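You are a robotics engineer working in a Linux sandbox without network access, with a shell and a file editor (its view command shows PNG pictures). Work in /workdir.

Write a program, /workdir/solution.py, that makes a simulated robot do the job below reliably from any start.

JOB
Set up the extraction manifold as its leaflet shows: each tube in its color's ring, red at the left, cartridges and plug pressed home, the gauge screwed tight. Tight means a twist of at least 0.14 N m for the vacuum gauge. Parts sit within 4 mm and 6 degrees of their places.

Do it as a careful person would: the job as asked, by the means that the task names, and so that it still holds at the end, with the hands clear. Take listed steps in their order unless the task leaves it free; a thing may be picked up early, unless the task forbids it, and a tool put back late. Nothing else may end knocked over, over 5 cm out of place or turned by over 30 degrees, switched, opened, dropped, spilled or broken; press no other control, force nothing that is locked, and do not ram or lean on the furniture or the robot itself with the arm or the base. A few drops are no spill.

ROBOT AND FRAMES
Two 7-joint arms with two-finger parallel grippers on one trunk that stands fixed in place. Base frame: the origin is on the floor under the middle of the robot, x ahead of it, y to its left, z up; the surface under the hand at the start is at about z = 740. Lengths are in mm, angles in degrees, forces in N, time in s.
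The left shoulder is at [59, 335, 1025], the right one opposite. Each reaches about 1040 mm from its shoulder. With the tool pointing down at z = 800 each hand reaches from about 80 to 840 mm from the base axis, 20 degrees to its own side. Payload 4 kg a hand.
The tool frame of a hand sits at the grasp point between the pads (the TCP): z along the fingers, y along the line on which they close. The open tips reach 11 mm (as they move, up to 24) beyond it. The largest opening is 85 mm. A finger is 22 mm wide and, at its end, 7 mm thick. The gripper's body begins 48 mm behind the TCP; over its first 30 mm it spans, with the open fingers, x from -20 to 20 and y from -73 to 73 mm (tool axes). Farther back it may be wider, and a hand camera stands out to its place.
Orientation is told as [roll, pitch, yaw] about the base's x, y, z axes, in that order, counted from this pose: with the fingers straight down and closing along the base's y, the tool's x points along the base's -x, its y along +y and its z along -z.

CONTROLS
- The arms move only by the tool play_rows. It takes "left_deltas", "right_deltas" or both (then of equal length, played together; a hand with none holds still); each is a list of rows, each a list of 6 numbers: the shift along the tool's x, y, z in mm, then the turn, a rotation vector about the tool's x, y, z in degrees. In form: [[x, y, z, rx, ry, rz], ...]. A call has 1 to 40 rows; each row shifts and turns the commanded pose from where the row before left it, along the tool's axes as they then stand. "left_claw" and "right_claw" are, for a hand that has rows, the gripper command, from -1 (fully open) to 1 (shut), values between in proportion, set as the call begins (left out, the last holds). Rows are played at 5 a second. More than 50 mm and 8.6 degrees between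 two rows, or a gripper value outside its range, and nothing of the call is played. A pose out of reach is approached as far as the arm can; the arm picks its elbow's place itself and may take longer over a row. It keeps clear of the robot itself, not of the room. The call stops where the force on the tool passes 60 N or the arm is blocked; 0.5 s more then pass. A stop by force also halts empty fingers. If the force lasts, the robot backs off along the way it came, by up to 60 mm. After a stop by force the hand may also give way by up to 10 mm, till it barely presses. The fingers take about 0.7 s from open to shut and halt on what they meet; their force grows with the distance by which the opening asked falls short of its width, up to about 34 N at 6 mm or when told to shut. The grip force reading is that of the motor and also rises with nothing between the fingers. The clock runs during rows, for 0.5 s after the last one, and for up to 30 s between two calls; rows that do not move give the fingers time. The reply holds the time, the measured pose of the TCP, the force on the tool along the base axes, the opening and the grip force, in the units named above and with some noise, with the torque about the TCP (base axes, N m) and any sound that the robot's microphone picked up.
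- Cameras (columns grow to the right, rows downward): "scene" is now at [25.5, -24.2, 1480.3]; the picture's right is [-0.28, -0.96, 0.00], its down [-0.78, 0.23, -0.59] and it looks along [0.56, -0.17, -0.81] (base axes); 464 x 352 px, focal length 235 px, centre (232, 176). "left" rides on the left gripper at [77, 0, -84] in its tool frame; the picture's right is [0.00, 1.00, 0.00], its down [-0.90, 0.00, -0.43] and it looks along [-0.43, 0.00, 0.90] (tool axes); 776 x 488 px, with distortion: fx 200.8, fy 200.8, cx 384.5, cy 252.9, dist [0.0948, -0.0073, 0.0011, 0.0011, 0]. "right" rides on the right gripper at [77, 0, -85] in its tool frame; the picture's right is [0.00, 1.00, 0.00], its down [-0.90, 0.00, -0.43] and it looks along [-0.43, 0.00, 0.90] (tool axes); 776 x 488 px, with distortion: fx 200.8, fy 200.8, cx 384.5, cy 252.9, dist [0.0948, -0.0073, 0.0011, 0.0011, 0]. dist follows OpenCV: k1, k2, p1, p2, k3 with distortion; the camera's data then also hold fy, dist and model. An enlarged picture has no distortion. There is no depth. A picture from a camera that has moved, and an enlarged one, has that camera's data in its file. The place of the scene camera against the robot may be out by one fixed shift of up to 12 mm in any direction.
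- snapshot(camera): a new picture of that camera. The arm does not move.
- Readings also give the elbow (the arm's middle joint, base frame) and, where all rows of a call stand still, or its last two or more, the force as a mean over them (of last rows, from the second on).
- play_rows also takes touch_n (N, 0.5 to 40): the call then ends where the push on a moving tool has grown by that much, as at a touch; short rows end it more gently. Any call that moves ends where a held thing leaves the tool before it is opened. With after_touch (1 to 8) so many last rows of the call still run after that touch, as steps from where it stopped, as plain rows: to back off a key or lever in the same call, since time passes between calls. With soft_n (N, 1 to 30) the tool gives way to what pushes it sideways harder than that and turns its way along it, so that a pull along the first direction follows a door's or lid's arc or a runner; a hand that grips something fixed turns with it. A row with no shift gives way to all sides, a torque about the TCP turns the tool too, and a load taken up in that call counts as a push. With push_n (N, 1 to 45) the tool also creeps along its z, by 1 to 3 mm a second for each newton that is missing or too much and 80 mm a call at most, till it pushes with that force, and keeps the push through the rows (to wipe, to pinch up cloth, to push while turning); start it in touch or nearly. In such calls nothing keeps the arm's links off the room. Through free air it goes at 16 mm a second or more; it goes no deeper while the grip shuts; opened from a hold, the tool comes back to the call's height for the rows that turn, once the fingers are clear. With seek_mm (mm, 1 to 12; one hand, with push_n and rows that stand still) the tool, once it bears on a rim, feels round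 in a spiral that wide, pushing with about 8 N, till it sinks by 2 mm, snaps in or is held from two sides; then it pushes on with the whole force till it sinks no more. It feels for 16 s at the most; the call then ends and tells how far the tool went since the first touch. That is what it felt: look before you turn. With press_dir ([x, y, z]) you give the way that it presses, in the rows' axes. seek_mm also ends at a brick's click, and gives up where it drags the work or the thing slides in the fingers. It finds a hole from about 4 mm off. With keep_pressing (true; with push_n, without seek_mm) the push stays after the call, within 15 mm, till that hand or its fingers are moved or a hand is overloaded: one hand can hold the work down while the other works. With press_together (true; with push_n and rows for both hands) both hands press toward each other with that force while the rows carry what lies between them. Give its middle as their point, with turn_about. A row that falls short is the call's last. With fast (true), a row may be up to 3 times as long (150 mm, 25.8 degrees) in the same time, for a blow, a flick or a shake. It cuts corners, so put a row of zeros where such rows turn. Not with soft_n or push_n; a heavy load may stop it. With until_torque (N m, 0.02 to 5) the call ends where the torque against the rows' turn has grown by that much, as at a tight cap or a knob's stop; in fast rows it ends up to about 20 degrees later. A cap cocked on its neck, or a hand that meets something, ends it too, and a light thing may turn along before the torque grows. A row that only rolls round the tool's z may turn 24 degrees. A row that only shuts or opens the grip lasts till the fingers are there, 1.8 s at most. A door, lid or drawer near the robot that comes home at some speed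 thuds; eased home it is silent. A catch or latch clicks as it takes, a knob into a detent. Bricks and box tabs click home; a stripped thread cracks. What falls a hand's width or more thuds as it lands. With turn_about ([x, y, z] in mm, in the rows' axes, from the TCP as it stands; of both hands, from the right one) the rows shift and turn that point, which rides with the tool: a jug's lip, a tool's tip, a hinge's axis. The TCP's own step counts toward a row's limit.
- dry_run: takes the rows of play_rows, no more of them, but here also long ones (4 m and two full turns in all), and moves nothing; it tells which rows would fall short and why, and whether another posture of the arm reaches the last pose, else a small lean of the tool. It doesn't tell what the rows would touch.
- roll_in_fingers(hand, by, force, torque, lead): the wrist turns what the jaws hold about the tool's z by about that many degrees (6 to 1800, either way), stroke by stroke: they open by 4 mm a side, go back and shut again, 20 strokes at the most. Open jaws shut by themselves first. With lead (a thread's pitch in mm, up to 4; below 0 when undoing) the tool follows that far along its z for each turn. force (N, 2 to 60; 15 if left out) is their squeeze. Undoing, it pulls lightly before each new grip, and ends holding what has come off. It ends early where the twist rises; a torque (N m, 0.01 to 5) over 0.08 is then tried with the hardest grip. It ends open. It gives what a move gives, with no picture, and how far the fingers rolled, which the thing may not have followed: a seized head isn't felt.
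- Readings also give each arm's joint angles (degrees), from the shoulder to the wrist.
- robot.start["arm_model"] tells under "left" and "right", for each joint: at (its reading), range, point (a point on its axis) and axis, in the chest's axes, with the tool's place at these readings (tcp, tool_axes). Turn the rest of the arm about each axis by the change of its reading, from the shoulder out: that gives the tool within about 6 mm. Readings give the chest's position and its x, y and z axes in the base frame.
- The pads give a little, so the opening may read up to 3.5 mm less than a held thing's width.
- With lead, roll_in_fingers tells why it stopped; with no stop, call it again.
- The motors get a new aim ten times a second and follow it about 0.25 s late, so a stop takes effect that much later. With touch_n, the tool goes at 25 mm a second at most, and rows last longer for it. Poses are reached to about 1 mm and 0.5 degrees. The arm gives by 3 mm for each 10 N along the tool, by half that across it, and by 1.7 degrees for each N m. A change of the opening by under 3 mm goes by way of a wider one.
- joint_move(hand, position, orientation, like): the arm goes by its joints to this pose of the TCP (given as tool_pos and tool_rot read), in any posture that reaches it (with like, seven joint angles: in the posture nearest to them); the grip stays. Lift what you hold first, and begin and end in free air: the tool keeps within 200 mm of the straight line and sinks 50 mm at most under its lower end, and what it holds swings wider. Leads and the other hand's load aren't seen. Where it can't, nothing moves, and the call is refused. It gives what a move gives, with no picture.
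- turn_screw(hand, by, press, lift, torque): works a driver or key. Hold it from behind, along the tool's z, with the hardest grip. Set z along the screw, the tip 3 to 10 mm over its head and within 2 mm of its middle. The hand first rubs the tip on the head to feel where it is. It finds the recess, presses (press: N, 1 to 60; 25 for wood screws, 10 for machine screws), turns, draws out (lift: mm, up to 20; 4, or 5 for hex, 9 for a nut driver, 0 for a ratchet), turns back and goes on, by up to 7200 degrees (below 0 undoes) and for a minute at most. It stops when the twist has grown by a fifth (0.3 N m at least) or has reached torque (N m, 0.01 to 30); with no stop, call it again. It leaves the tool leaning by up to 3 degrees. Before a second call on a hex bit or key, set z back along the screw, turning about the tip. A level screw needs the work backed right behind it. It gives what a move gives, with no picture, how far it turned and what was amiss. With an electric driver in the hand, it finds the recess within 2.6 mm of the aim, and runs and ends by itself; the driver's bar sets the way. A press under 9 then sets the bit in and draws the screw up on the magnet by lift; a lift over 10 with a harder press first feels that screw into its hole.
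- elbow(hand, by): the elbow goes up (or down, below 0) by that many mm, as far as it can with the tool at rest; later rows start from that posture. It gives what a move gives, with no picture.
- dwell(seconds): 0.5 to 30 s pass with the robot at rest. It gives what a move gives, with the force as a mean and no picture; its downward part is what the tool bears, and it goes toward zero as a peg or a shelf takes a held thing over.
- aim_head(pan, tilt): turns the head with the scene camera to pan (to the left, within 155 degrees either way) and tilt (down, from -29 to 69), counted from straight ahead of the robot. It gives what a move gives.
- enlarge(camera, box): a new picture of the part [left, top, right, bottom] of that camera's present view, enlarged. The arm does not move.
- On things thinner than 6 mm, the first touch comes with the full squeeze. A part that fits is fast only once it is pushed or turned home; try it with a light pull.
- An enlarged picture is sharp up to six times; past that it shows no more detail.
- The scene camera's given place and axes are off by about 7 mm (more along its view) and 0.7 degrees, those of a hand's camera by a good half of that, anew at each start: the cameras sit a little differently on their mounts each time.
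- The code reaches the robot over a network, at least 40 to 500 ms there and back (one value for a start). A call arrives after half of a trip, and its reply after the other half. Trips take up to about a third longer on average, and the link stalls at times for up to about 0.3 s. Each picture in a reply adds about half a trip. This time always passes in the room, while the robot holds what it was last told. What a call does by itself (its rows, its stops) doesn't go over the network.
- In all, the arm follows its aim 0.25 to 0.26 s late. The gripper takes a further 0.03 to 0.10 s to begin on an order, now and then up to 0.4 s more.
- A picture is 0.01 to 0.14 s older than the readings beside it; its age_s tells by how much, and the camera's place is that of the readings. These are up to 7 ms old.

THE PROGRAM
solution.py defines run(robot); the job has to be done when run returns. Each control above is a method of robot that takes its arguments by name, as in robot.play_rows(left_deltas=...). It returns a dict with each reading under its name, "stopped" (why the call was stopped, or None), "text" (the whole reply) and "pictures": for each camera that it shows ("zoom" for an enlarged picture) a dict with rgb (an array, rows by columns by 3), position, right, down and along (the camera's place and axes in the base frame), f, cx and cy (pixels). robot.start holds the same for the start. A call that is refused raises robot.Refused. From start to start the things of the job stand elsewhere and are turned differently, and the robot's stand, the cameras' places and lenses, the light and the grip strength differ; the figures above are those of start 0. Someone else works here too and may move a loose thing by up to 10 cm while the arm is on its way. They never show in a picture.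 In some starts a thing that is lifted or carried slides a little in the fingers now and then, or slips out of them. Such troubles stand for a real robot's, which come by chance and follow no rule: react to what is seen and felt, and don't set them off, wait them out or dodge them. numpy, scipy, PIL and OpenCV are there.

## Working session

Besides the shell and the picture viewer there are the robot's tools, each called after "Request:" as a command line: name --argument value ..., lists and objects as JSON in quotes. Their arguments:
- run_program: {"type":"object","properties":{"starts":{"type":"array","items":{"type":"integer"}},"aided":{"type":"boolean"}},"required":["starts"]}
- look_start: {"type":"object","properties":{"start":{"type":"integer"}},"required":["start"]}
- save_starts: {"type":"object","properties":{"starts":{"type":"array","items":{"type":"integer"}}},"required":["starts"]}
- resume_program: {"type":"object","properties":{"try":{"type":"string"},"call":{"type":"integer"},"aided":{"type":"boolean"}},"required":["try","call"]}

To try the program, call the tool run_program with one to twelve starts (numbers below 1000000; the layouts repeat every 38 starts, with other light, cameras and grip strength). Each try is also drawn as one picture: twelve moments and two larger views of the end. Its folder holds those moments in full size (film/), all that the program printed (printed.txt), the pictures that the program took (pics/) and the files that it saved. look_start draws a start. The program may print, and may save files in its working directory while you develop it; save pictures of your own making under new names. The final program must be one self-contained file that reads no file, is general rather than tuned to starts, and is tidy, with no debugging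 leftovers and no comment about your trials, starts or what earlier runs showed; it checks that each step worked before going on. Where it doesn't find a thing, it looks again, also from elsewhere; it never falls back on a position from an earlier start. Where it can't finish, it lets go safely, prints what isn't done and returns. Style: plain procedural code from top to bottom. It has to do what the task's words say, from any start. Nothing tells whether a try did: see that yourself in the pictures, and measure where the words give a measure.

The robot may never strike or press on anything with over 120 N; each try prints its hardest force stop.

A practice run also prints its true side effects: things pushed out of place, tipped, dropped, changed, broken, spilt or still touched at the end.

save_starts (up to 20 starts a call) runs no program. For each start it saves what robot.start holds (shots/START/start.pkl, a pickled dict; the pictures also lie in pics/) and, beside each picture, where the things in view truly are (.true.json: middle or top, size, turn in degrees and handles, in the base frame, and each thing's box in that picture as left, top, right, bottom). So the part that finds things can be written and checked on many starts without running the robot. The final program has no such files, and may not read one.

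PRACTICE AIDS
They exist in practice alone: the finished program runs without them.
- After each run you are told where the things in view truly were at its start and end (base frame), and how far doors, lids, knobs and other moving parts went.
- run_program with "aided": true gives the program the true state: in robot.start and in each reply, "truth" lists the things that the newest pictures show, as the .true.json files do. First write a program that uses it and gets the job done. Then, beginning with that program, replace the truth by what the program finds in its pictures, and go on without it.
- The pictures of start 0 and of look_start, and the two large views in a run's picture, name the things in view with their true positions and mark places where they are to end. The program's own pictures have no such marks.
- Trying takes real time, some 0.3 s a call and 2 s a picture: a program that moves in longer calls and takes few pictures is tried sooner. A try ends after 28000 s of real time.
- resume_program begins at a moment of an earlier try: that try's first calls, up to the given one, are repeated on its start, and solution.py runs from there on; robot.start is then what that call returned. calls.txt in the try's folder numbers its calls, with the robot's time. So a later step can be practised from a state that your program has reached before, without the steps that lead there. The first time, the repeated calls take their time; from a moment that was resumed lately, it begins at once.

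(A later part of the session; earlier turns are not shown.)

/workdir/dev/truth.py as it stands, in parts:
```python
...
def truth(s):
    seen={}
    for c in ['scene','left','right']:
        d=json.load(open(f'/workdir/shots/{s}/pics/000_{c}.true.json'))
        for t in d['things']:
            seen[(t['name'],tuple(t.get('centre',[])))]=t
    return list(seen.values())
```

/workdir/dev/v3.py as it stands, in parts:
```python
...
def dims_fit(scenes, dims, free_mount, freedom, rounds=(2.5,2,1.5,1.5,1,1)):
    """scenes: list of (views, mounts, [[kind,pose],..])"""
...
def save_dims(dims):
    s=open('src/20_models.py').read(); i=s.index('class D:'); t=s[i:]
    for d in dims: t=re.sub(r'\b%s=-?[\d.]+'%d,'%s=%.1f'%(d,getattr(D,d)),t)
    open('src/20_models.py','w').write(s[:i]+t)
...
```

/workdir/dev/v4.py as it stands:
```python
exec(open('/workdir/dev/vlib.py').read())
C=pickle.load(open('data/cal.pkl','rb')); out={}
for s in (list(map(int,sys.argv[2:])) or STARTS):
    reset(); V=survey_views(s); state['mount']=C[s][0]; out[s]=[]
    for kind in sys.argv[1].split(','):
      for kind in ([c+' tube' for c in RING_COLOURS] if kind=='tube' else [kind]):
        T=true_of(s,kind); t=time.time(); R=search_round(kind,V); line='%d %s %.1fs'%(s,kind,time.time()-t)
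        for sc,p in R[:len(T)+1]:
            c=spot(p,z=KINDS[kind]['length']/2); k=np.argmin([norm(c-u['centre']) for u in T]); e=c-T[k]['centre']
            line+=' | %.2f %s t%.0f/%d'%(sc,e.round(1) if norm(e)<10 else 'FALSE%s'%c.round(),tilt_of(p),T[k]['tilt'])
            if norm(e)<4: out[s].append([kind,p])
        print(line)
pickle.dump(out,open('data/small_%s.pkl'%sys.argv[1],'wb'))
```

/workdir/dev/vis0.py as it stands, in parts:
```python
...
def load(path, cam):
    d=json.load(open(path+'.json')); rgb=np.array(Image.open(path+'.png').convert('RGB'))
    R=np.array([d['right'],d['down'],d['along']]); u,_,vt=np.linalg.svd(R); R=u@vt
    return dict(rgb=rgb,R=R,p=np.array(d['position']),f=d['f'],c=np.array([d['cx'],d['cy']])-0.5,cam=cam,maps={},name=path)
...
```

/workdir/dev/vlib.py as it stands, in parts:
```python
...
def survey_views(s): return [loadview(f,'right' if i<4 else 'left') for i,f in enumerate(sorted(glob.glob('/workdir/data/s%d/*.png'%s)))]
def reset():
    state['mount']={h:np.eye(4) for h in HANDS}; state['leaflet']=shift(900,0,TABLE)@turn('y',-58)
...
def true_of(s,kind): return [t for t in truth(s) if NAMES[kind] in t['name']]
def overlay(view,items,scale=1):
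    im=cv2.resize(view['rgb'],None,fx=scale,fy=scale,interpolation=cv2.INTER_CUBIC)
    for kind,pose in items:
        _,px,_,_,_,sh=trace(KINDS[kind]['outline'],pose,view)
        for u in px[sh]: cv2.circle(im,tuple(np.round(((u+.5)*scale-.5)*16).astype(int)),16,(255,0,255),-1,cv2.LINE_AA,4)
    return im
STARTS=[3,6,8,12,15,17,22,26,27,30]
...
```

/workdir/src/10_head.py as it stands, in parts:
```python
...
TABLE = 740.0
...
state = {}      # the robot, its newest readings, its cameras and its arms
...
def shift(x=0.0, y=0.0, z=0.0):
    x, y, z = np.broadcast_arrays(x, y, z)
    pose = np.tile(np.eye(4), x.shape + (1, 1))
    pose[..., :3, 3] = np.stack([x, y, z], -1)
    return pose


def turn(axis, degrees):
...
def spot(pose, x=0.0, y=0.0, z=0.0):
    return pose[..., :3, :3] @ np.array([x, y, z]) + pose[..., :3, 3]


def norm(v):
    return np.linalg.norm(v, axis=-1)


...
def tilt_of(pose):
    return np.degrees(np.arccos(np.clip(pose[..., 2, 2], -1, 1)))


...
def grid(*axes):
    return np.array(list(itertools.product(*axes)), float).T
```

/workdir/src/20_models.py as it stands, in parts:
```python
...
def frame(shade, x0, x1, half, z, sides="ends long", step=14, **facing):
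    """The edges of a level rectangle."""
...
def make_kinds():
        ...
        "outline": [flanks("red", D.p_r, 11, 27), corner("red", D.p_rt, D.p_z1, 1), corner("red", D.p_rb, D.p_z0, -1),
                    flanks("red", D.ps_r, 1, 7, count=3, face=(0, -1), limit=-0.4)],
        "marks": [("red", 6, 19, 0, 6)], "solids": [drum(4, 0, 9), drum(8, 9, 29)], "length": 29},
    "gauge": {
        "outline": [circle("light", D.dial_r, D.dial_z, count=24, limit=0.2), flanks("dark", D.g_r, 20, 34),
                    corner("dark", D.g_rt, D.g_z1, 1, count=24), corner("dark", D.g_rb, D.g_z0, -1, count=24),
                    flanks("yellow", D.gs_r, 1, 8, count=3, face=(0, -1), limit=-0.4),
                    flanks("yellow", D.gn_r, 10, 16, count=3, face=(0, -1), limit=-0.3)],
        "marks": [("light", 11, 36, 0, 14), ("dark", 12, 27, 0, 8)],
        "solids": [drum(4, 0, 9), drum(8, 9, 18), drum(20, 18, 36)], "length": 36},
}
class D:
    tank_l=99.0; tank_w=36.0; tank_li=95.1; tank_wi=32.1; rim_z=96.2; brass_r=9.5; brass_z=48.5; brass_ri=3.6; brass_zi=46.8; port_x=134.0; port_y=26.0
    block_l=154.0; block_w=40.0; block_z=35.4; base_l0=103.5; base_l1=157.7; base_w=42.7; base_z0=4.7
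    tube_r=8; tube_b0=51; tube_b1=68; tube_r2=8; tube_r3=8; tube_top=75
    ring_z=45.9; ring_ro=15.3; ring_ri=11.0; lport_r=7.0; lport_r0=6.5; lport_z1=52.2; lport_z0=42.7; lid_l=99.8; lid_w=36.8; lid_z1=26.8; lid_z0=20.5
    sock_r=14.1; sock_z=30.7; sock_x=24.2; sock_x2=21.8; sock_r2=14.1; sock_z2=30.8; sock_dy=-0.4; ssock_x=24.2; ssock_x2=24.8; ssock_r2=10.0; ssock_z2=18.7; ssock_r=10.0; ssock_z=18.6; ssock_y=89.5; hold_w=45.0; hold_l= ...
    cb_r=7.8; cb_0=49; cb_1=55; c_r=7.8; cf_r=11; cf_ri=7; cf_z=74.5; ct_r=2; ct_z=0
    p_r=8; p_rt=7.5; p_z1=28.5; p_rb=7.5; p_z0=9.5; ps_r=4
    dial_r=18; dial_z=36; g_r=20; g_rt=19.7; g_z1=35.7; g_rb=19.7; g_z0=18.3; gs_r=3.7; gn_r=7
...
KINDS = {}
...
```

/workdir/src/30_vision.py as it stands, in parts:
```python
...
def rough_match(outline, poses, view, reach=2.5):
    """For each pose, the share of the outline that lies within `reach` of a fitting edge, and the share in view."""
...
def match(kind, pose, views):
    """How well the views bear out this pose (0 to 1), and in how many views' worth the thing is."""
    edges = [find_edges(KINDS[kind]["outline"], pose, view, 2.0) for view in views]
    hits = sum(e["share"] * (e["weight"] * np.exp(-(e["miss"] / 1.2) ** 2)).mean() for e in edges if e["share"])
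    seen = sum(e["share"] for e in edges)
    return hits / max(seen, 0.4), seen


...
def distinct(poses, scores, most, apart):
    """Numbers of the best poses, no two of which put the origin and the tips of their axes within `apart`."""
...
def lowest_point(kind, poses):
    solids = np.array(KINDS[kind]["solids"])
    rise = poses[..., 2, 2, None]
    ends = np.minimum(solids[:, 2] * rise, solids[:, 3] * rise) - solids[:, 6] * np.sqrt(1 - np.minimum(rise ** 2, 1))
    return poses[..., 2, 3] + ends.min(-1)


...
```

```bash
cd /workdir; sed -i 's/("dark", 12, 27, 0, 8)\]/("dark", 12, 27, 0, 8), ("yellow", 5, 9, 0, 7)]/' src/20_models.py
python dev/v4.py gauge > /tmp/o1 & python dev/v4.py tube > /tmp/o2; wait; cat /tmp/o1; cut -c1-100 /tmp/o2 | head -24
cat > dev/v6.py <<'E'
exec(open('/workdir/dev/v3.py').read().split("if __name__")[0])
C=pickle.load(open('data/cal.pkl','rb')); scenes=[]
S=[pickle.load(open('data/small_%s.pkl'%k,'rb')) for k in ('cartridge','gauge','tube')]; S.append({s:[i for i in v if i[0]=='plug'] for s,v in pickle.load(open('data/small_plug,gauge.pkl','rb')).items()})
for s in STARTS:
    reset(); scenes.append((survey_views(s),C[s][0],[i for k in S for i in k[s]]))
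dims='tube_r tube_b0 tube_r2 tube_r3 tube_top cb_r cb_0 cb_1 c_r cf_r cf_ri ct_r ct_z p_r p_rt p_rb p_z0 ps_r dial_r g_r g_rt g_z1 g_rb g_z0 gs_r gn_r'.split()
dims_fit(scenes,dims,False,LOOSE,(2,1.5,1.5,1,1))
from collections import defaultdict
L=defaultdict(list)
for s,(V,m,items) in zip(STARTS,scenes):
    for k,p in items:
        T=true_of(s,k); c=spot(p,z=KINDS[k]['length']/2); t=min(T,key=lambda u:norm(c-u['centre']))
        L[k.split()[-1]+str(t['tilt']//45*45)].append([lowest_point(k,p)-TABLE,tilt_of(p)-t['tilt'],(c-t['centre'])@p[:3,2]])
for k in L: print(k,len(L[k]),np.mean(L[k],0),np.std(L[k],0))
E
python dev/v6.py
```

```text
3 gauge 1.6s | 0.71 [ 0.7  0.1 -1. ] t2/0 | 0.32 FALSE[810.  44. 769.] t104/0
6 gauge 1.5s | 0.74 [-0.2  0.  -0.8] t2/0 | 0.30 FALSE[826.  31. 768.] t102/0
8 gauge 1.5s | 0.69 [ 1.2 -0.7  0.1] t2/0 | 0.34 FALSE[835. -14. 770.] t115/0
12 gauge 1.5s | 0.74 [ 1.2 -0.1 -1.3] t2/0 | 0.33 FALSE[805.  -2. 770.] t111/0
15 gauge 1.5s | 0.63 [ 0.6 -0.7  0.3] t2/0 | 0.31 FALSE[830.  89. 770.] t103/0
17 gauge 1.5s | 0.69 [-0.2  0.4 -0.7] t93/91 | 0.31 FALSE[788.  11. 769.] t109/91
22 gauge 1.5s | 0.59 [ 0.9 -0.9 -0.4] t3/0 | 0.28 FALSE[ 827. -147.  774.] t107/0
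26 gauge 1.5s | 0.81 [-0.2  0.3  0.1] t178/180 | 0.41 FALSE[704. 231. 771.] t163/180
27 gauge 1.5s | 0.66 [ 1.   0.3 -0.1] t2/0 | 0.27 FALSE[774. -62. 777.] t105/0
30 gauge 1.4s | 0.73 [ 0.7 -0.2  0. ] t2/0 | 0.29 FALSE[757. -38. 771.] t100/0
3 red tube 0.7s | 0.63 [0.7 0.5 2.2] t2/0 | 0.60 FALSE[654. 148. 828.] t178/0
3 yellow tube 0.8s | 0.62 [-0.4  0.7  1.9] t2/0 | 0.43 FALSE[606. -45. 778.] t73/0
3 green tube 0.6s | 0.58 [0.3 0.5 1.8] t1/0 | 0.57 FALSE[699. 148. 828.] t179/0
3 blue tube 0.5s | 0.61 [0.3 0.3 2.2] t1/0 | 0.59 FALSE[611. 148. 828.] t180/0
6 red tube 0.6s | 0.62 [ 0.5 -0.1  2.1] t2/0 | 0.61 FALSE[654. 148. 828.] t179/0
6 yellow tube 0.7s | 0.63 [-1.1  0.3  2.2] t2/0 | 0.59 FALSE[567. 148. 828.] t179/0
6 green tube 0.6s | 0.60 [-0.2 -0.2  1.7] t1/0 | 0.60 FALSE[698. 148. 828.] t179/0
6 blue tube 0.5s | 0.63 [0.3 0.3 2.2] t2/0 | 0.61 FALSE[611. 148. 828.] t179/0
8 red tube 0.6s | 0.62 [0.7 0.2 2.8] t2/0 | 0.61 FALSE[655. 147. 829.] t178/0
8 yellow tube 0.6s | 0.62 [ 0.4 -0.1  2.7] t2/0 | 0.40 FALSE[ 406. -140.  787.] t98/0
8 green tube 0.5s | 0.59 [ 1.7 -0.3  2.6] t3/0 | 0.57 FALSE[699. 148. 828.] t179/0
8 blue tube 0.5s | 0.62 [0.2 0.  2.4] t2/0 | 0.60 FALSE[612. 148. 829.] t179/0
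12 red tube 0.6s | 0.62 [ 1.1 -0.1  2.2] t3/0 | 0.61 FALSE[655. 148. 828.] t179/0
12 yellow tube 0.7s | 0.63 [-0.   0.2  2. ] t1/0 | 0.40 FALSE[ 422. -155.  791.] t105/0
12 green tube 0.6s | 0.58 [0.2 0.4 2. ] t1/0 | 0.56 FALSE[699. 148. 828.] t179/0
12 blue tube 0.5s | 0.65 [-0.4  0.3  2.1] t2/0 | 0.62 FALSE[611. 148. 828.] t180/0
15 red tube 0.6s | 0.58 [0.9 0.1 2.3] t2/0 | 0.53 FALSE[655. 197. 828.] t178/0
15 yellow tube 0.7s | 0.58 [-0.3 -0.1  2.8] t2/0 | 0.41 FALSE[ 605. -154.  777.] t71/0
15 green tube 0.4s | 0.51 [ 0.9 -0.4  2.6] t2/0 | 0.48 FALSE[698. 197. 828.] t177/0
15 blue tube 0.4s | 0.61 [ 0.4 -0.4  2.5] t0/0 | 0.57 FALSE[612. 197. 828.] t179/0
17 red tube 0.6s | 0.66 [-0.1  1.3  2.1] t3/0 | 0.64 FALSE[604.  98. 828.] t178/0
17 yellow tube 0.7s | 0.60 [-0.   0.9  2.2] t2/0 | 0.41 FALSE[ 547. -167.  776.] t66/0
17 green tube 0.6s | 0.60 [-0.1  0.3  2.3] t1/0 | 0.55 FALSE[648.  98. 828.] t179/0
17 blue tube 0.7s | 0.62 [-0.4  1.   2.2] t2/0 | 0.61 FALSE[560.  98. 828.] t178/0
median miss 0.28640343993902206
tube_r=7.90(0.01); tube_b0=51.05(0.06); tube_r2=8.01(0.04); tube_r3=7.95(0.10); tube_top=75.17(0.38); cb_r=7.54(0.02); cb_0=49.24(0.03); cb_1=54.15(0.03); c_r=7.17(0.02); cf_r=11.02(0.01); cf_ri=6.43(0.02); ct_r=1.93(0.02); ct_z=0.06(0.05); p_r=7.35(0.03); p_rt=7.54(0.06); p_rb=6.99(0.06); p_z0=9.43(0.16); ps_r=3.80(0.08); dial_r=18.33(0.03); g_r=20.22(0.04); g_rt=20.40(0.08); g_z1=36.13(0.22); g_rb=19.61(0.06); g_z0=18.59(0.16); gs_r=3.65(0.10); gn_r=6.93(0.10)
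cartridge0 16 [4.55 0.51 0.09] [0.3  0.63 0.3 ]
cartridge45 21 [-0.72  0.7   0.37] [0.98 0.67 0.48]
gauge0 8 [ 1.24  0.79 -0.84] [4.06 0.53 0.4 ]
tube0 40 [6.34 1.86 2.06] [0.26 0.54 0.26]
plug0 8 [-1.83  1.55 -1.23] [0.17 0.8  0.17]
cartridge90 3 [0.33 1.08 0.33] [0.97 0.13 0.3 ]
plug90 2 [ 4.48 -0.15 -1.17] [0.22 2.37 0.31]
gauge90 1 [-2.19  2.15 -1.04] [0. 0. 0.]
gauge180 1 [-0.17 -3.98 -1.21] [0. 0. 0.]
```

```bash
cd /workdir; python - <<'E'
import re
s=open('src/20_models.py').read(); i=s.index('class D:'); t=s[i:]
for d,v in dict(tube_r=7.9,tube_b0=52.6,tube_b1=69.6,tube_top=75.5,cb_r=7.5,cb_0=49.4,cb_1=54.4,c_r=7.2,cf_ri=6.4,cf_z=74.7,ct_r=1.9,p_r=7.4,p_rt=7.5,p_rb=7.0,p_z0=7.9,p_z1=26.9,ps_r=3.8,dial_r=18.3,dial_z=35.3,g_r=20.2,g_rt=20.3,g_z1=35.3,g_rb=19.6,g_z0=17.8).items(): t=re.sub(r'\b%s=-?[\d.]+'%d,'%s=%.1f'%(d,v),t)
open('src/20_models.py','w').write(s[:i]+t)
E
cat > dev/v7.py <<'E'
exec(open('/workdir/dev/vlib.py').read())
C=pickle.load(open('data/cal.pkl','rb')); ims=[]
KINDS['leaflet']={'outline':frame('light',0,310,210,0,'first long',20)}
foot=frame('light',0,0,260,0,'first',12); sides=frame('light',0,200,210,0,'long',10)
for s in STARTS:
    reset(); V=survey_views(s); state['mount']=C[s][0]; t=time.time()
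    x,yaw=grid(np.arange(690,900,2.5),np.arange(-8,8.1,.7))
    poses=shift(x,-150,TABLE)@turn('z',yaw)@turn('y',-58)
    sc=sum(rough_match(foot,poses,v,2.5)[0] for v in V); k=distinct(poses,sc,3,12); p=poses[k[0]]
    y,lean=grid(np.arange(-200,200,3),np.arange(-6,7,1.5)); poses=p@shift(y=y)@turn('y',lean)
    sc2=sum(rough_match(sides,poses,v,2.5)[0] for v in V); k2=distinct(poses,sc2,3,15); p=poses[k2[0]]
    p2=fit('leaflet',p,V,np.array([10,10,10,2,3,2]))
    print(s,'%.1f'%(time.time()-t),sc[k],sc2[k2],spot(p),spot(p2),tilt_of(p2).round(1),match('leaflet',p2,V),[ (u['centre'],u['size'],u['yaw']) for u in truth(s) if 'eaf' in u['name']])
    ims.append(cv2.resize(overlay(V[7],[('leaflet',p2)]),None,fx=.6,fy=.6))
Image.fromarray(np.vstack([np.hstack(ims[i:i+3]) for i in (0,3,6)])).save('pics/a.png')
E
python dev/v7.py
```

```text
3 0.4 [3.92 1.4  1.31] [2.71 1.04 0.47] [802.84 -86.   740.  ] [800.45 -87.41 744.64] 60.0 (np.float64(0.9377120458609346), np.float64(3.1999999999999997)) []
6 0.3 [3.98 1.66 1.58] [2.4  1.2  1.08] [ 820.26 -101.    740.  ] [817.17 -99.93 745.04] 59.7 (np.float64(0.9336764863280301), np.float64(3.1818181818181817)) []
8 0.3 [3.93 1.69 1.49] [2.43 0.84 0.78] [ 817.81 -146.01  740.  ] [ 814.18 -145.46  745.08] 60.1 (np.float64(0.9645165585743455), np.float64(3.036363636363636)) [([910.0, -152.0, 873.0], [420.0, 193.0, 265.0], -94.0)]
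12 0.3 [3.86 1.22 0.91] [2.43 1.   0.79] [ 802.   -134.01  740.  ] [ 798.77 -133.04  744.89] 60.0 (np.float64(0.9587847061890125), np.float64(3.090909090909091)) []
15 0.3 [3.64 1.3  1.27] [2.56 0.42 0.41] [827.91 -41.02 740.  ] [824.29 -41.6  744.1 ] 60.0 (np.float64(0.9566252171116609), np.float64(3.1090909090909085)) []
17 0.3 [4.16 1.42 1.37] [2.82 1.29 0.79] [ 780.16 -119.    740.  ] [ 778.01 -119.54  744.08] 59.9 (np.float64(0.9020046001487148), np.float64(3.4)) [([874.0, -120.0, 873.0], [420.0, 193.0, 265.0], -90.0)]
22 0.3 [3.06 1.56 1.11] [1.73 0.5  0.45] [ 824.35 -275.    740.  ] [ 820.14 -275.14  744.65] 60.5 (np.float64(0.905623189889128), np.float64(2.6)) []
26 0.3 [4.68 1.75 1.15] [3.11 1.06 0.53] [765.3  -80.03 740.  ] [764.08 -79.74 744.1 ] 60.0 (np.float64(0.9369850661655116), np.float64(3.8181818181818183)) []
27 0.3 [4.17 1.2  1.19] [2.43 1.   0.7 ] [ 773.79 -190.98  740.  ] [ 771.05 -191.03  745.31] 59.4 (np.float64(0.9106633878892124), np.float64(3.2909090909090906)) [([867.0, -187.0, 873.0], [420.0, 193.0, 265.0], -88.0)]
30 0.3 [5.23 1.22 1.04] [2.74 1.23 1.17] [ 740.96 -166.93  740.  ] [ 737.24 -167.83  746.19] 59.6 (np.float64(0.941557366242211), np.float64(3.872727272727272)) []
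```

View /workdir/pics/a.png

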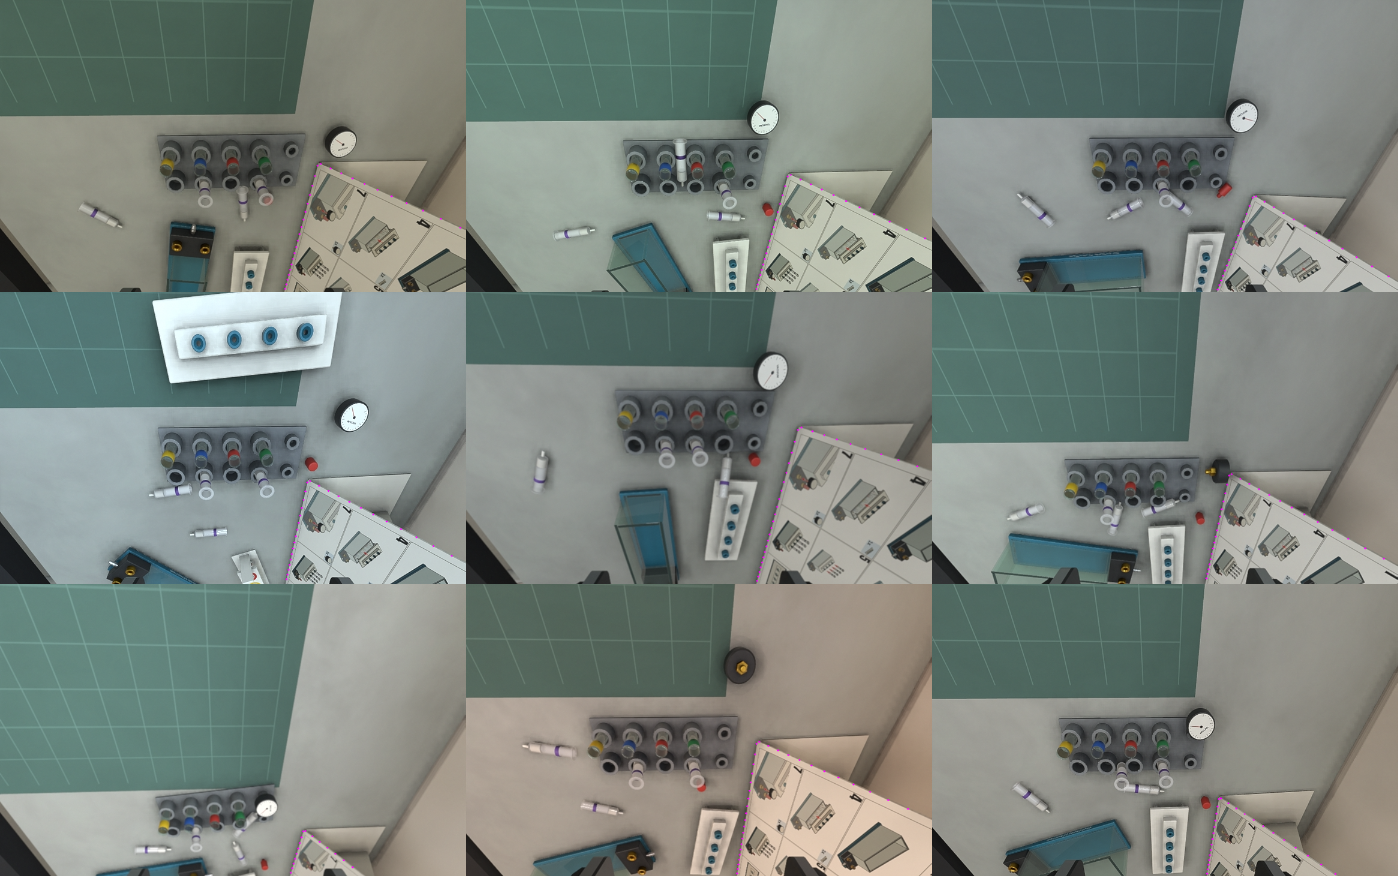

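```bash
cd /workdir
cat dev/x2.py dev/x3.py dev/x4.py; ls runs; tail -30 runs/013_start7/log.txt | cut -c1-230; python - <<'E'
import pickle
d=pickle.load(open('shots/0/start.pkl','rb')); print(d.keys()); print(d['arm_model']['left']['range'],d['arm_model']['right']['range']); print({k:(v if k!='rgb' else 0) for k,v in d['pictures']['left'].items()})
E
```

```text
def run(robot):
    begin(robot)
    tank = shift(493, -244, 740) @ turn('z', 114) @ shift(-27)
    lid = shift(697, -302, 740) @ turn('z', -75)
    h = 'right'
    B = tool_pose(h); P = up(B, -30); B = up(B, 40)
    for eye in ((330, 0, 930), (330, 60, 960), (350, 120, 1000)):
        try:
            go('left', aim(eye, (510, -280, 870), -70)); break
        except robot.Refused: log('refused', eye)
    SIDE = (325, 150, 445, 226)
    pic('left', SIDE)
    line(h, P, touch_n=6); rows(h, [Z] * 3); pic('left', SIDE); grip(h, 40); line(h, B); pic(h, (175, 33, 595, 297))
    line(h, up(B, 80))
    # cartridge by its flange
    def f(o):
        G = down((600, 0, 820 + 24 - 8), o[0]); P = down(spot(tank, -57, 0, 97 + 38 + 75 + 16), 114 + o[1])
        return [up(G, 130), G], [up(P, 30), P]
    (A, G), (B, P) = f(best(h, f, list(itertools.product((-2, 88, 178, 268), (0, 90, 180, 270)))))
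    go(h, A, G); line(h, up(G, 35), claw=0.15); line(h, G, touch_n=5); grip(h, 0); line(h, A); pic(h)
    go(h, B, P); line(h, up(P, 6)); pic(h); pic('left', SIDE)
    line(h, up(P, -25), touch_n=2); pic('left', SIDE)
    for n in (4, 8, 12, 16, 22):
        rows(h, [Z] * 5, push_n=n, tag='push%d' % n); log(state['reading']['text'][:300].split('\nleft')[0])
    pic('left', SIDE); pic(h)
    rows(h, vert(h, 10, 10), touch_n=4, tag='pull'); rows(h, [Z] * 3); pic('left', SIDE)
def run(robot):
    begin(robot)
    tank = shift(493, -244, 740) @ turn('z', 114) @ shift(-27)
    go('right', PARK['right'])
    h = 'left'
    G = grasp((737, 43, 781), -80, 25, 5); A = up(G, 130)
    go(h, A, G); line(h, up(G, 35), claw=-0.25); pic(h); line(h, G, touch_n=5); grip(h, 0); line(h, A); rows(h, [Z] * 3); pic(h)
    P = grasp(spot(tank, 134, -26, 49 + 29), 294, 25, 5)
    go(h, up(P, 150), P); line(h, up(P, 8)); pic(h)
    line(h, up(P, -15), touch_n=2, speed=1.5)
    for n in (3, 6):
        rows(h, [Z] * 5, push_n=n, press_dir=dirn(h), tag='push%d' % n)
    pic(h); grip(h, 50); pic(h); line(h, up(P, 100)); pic(h)
    go('right', aim((330, -300, 900), spot(tank, 134, -26, 60), 40)); pic('right', (345, 150, 425, 200))
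def run(robot):
    begin(robot)
    h = 'left'
    G = down((473, -135, 819 - 13 + 24), 294)
    line(h, up(G, 20) @ turn('z', -32)); line(h, G @ turn('z', -32), touch_n=4)
    for k in range(30):
        grip(h, 0)
        line(h, up(G, -0.22 * (k + 1)) @ turn('z', 32), until_torque=0.13, tag='stroke%d' % k)
        log('   yaw', state['reading'][h + '_tool_rot'])
        if state['reading']['stopped']: log(state['reading']['text']); break
        grip(h, 48)
        line(h, up(G, -0.22 * (k + 1)) @ turn('z', -32), tag='back')
    pic(h)
    log(robot.dwell(seconds=1)['text'])
    for k in range(9):
        rows(h, [[0, 0, 0, 0, 0, 1]] * 2 + [Z] * 2, tag='tight'); log('   yaw', state['reading'][h + '_tool_rot'], [robot.dwell(seconds=0.5)['left_torque'][2] for i in range(3)])
    pic(h); grip(h, 50); line(h, up(tool_pose(h), 100)); pic(h)
003_start0
004_start0
005_start0
006_start0
006_start12
006_start15
006_start16
006_start17
006_start26
006_start29
006_start3
006_start30
006_start33
006_start6
006_start8
007_start7
008_start7
009_start7
010_start7
011_start7
012_start7
013_start7
014_start7
015_start7
016_start7
017_start12
017_start15
017_start17
017_start22
017_start26
017_start27
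017_start3
017_start30
017_start6
017_start8
push8 right t204.0 p [ 421.9 -148.9  823. ] err None F [-1.52, -1.29, 7.16] M [-0.05, 0.02, -0.02] w 15.6 21.1  []
push12 right t205.6 p [ 421.9 -148.8  822.9] err None F [-2.06, -1.7, 11.11] M [-0.1, 0.04, -0.01] w 15.6 21.1  []
push16 right t207.2 p [ 421.7 -148.6  820.8] err None F [-2.73, -1.84, 14.08] M [-0.15, 0.04, -0.03] w 15.6 20.6  []
pull right t208.3 p [ 421.7 -148.6  820.8] err None F [-0.1, -0.7, -0.2] M [-0.01, 0.05, 0.02] w 15.6 20.0 stopped in row 2 (right hand): the force on the tool changed []
rows right t209.4 p [ 421.8 -148.7  820.9] err None F [-0.05, -0.54, 0.07] M [-0.04, -0.08, 0.03] w 15.6 20.9  []
pull right t210.7 p [ 421.9 -148.7  820.9] err None F [-0.2, 0.1, -0.4] M [0.01, -0.02, 0.0] w 15.6 20.9 stopped in row 4 (right hand): the force on the tool changed []
rows right t211.9 p [ 421.9 -148.7  820.9] err None F [-0.32, 0.06, -0.38] M [0.0, -0.07, 0.04] w 15.6 21.1  []
grip right t212.9 p [ 421.9 -148.7  821. ] err None F [0.15, -0.12, 0.13] M [-0.01, 0.01, -0.01] w 26.8 0.1  []
line right t214.8 p [ 422.7 -149.   981.1] err [ 0.3 -0.4 -0.4  0.1 -0.1  0.1] F [-0.2, -0.4, 1.2] M [-0.03, 0.01, 0.01] w 26.8 0.1  []
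REFUSED [  24.4   24.6  -27.8   96.6   34.3   76.7 -129.9] [  21.25   72.16 -180.      0.    161.13   99.78   64.33] [inf]
hop ok 1 [ 483.88   61.35 1074.3 ] [ 2.43 -0.51  4.64 -0.38 -1.77 -2.02  0.45]
hop ok 2 [ 516.88  180.55 1225.3 ] [ 1.66 -1.13  5.88 -0.86 -3.93 -3.23  0.01]
hop ok 3 [ 617.06  155.42 1303.79] [ 0.39 -1.14  7.42 -0.04 -6.1  -3.35 -2.14]
hop ok 4 [ 727.18   73.15 1192.2 ] [-0.18  0.55  8.26  2.18 -8.16 -1.16 -3.58]
hop refused 5 [737.    36.5  968.85] [  21.25   72.16 -180.      0.    161.13   99.78   64.33]
line right t228.4 p [ 732.3   50.8 1053.3] err [ 42.3  -4.7 -74.5  -9.5   5.4   8. ] F [-0.5, -0.4, 0.5] M [0.01, 0.01, -0.02] w 26.8 0.1  []
[23.7, 66.6, -142.3, 1.5, 124.2, 94.3, 51.1]
go cinf right t228.4 p [ 732.3   50.8 1053.3] err [ 42.3  -4.7 -74.5  -9.5   5.4   8. ] F [-0.5, -0.4, 0.5] M [0.01, 0.01, -0.02] w 26.8 0.1  []
line right t230.1 p [747.7  61.2 918.9] err [ 52.3  10.7 -71.5  -9.6   5.4   8. ] F [0.2, -0.1, 1.5] M [-0.02, 0.01, 0.02] w 53.5 0.0  []
line right t232.2 p [751.4  64.5 883.9] err [ 55.4  14.4 -70.3  -9.5   5.4   8. ] F [-0.1, -0.2, -0.6] M [-0.03, -0.03, 0.04] w 53.5 0.2  []
grip right t233.6 p [751.6  64.7 884.8] err None F [-0.01, 0.02, 0.09] M [-0.01, -0.02, 0.03] w 0.0 16.9  []
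line right t235.6 p [ 731.2   51.6 1052.4] err [ 42.8  -5.8 -73.3  -9.4   5.3   8. ] F [1.0, 0.0, 0.6] M [-0.05, -0.02, -0.03] w 0.0 16.8  []
rows right t236.8 p [ 731.7   51.2 1052.8] err None F [0.17, -0.08, -0.1] M [-0.03, -0.01, -0.04] w 0.0 16.8  []
go c0.0 right t246.3 p [ 470.9 -129.6  986. ] err [ 0.  -0.3 -0.1  0.1 -0.1  0. ] F [0.2, -0.2, 0.3] M [-0.01, -0.02, 0.0] w 0.0 16.9  []
line right t247.9 p [ 471.1 -129.1  843.5] err [-0.5 -0.7  0.2  0.   0.  -0.1] F [0.0, 0.3, -0.6] M [-0.03, -0.01, 0.03] w 0.0 16.6  []
line right t249.5 p [ 471.9 -129.4  821.3] err [ 0.4 -1.3 -0.3  0.1  0.  -0. ] F [0.0, -0.4, -0.1] M [0.02, 0.0, 0.03] w 0.0 16.8  []
push3 right t251.1 p [ 471.7 -129.1  816. ] err None F [0.1, -0.14, 0.89] M [-0.05, 0.01, -0.02] w 0.0 17.2  []
push6 right t252.7 p [ 471.7 -129.1  816. ] err None F [-0.82, -1.06, 5.7] M [0.0, 0.06, -0.02] w 0.0 16.7  []
grip right t254.6 p [ 471.6 -129.   816.1] err None F [0.1, 0.15, 0.17] M [-0.01, 0.02, 0.05] w 50.4 0.0  []
line right t256.8 p [ 470.8 -130.3  932.8] err [-0.5  0.   3.1  0.  -0.1 -0. ] F [0.1, -0.5, -0.7] M [0.01, -0.04, -0.01] w 50.4 0.0  []
dict_keys(['stopped', 'text', 't', 'left_tool_pos', 'left_tool_rot', 'left_force', 'left_torque', 'left_gripper_width', 'left_grasp_force', 'left_joint angles', 'left_elbow', 'right_tool_pos', 'right_tool_rot', 'right_force', 'right_torque', 'right_gripper_width', 'right_grasp_force', 'right_joint angles', 'right_elbow', 'chest position', 'chest axes', 'head pan, tilt', 'pictures', 'arm_model'])
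[[-175.0, 175.0], [-126.0, 126.0], [-175.0, 175.0], [2.0, 145.0], [-175.0, 175.0], [-117.0, 117.0], [-175.0, 175.0]] [[-175.0, 175.0], [-126.0, 126.0], [-175.0, 175.0], [2.0, 145.0], [-175.0, 175.0], [-117.0, 117.0], [-175.0, 175.0]]
{'position': array([ 404.7,  251.3, 1112.8]), 'right': array([-0.0015,  1.    , -0.0013]), 'down': array([0.9025, 0.0019, 0.4308]), 'along': array([ 4.308e-01, -6.000e-04, -9.025e-01]), 'f': 200.8, 'cx': 384.5, 'cy': 252.9, 'fy': 200.8, 'dist': array([ 0.0948, -0.0073,  0.0011,  0.0011,  0.    ]), 'model': 'radial', 'age_s': 0.048, 'rgb': 0}
```

```bash
cd /workdir; cat data/s15/004_zoom.json | cut -c1-500; echo; cat data/x013/130_zoom.json | cut -c1-500; echo; grep -h "heard" runs/01[1-4]_start7/log.txt | head -3 | cut -c1-300; grep -h "stopped\|Stopped" runs/01[0-6]_start7/log.txt | sed 's/.*\(stopped\)/\1/' | sort | uniq -c | sort -rn | head -5; cat > /tmp/t.py <<'E'
from dev.truth import truth
import numpy as np
for s in (0,6,8,22): print([ (t['name'][:6],t['centre'],t['yaw'],t['tilt']) for t in truth(s) if t['tilt']>10])
E
PYTHONPATH=. python /tmp/t.py
```

```text
{"position": [449.8, -380.8, 1158.9], "right": [0.4766, 0.8698, 0.1277], "down": [0.6762, -0.4555, 0.579], "along": [0.5617, -0.1896, -0.8053], "f": 397.1, "cx": 388.1, "cy": 400.6, "age_s": 0.037}

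{"position": [435.3, -179.8, 946.9], "right": [-0.9121, -0.4101, 0.0013], "down": [-0.4101, 0.912, 0.0064], "along": [-0.0039, 0.0054, -1.0], "f": 528.1, "cx": 387.5, "cy": 264.9, "age_s": 0.122}

line right t200.9 p [ 421.9 -149.   823. ] err [ 2.9  0.3 -6.8  0.1  0.2 -0.2] F [1.0, -1.2, -0.3] M [-0.04, -0.06, 0.0] w 15.6 20.7 stopped in row 1 (right hand): the force on the tool changed ['heard: snap']
      3 stopped in row 2 (right hand): the force on the tool changed []
      1 stopped in row 7 (left hand): the force on the tool changed  []
      1 stopped in row 6 (left hand): the torque grew by the amount asked; the commanded pose is now the measured one
      1 stopped in row 6 (left hand): the torque grew by the amount  []
      1 stopped in row 4 (right hand): the force on the tool changed []Traceback (most recent call last):
  File "/tmp/t.py", line 3, in <module>
    for s in (0,6,8,22): print([ (t['name'][:6],t['centre'],t['yaw'],t['tilt']) for t in truth(s) if t['tilt']>10])
                                                                                                     ~^^^^^^^^
KeyError: 'tilt'
```

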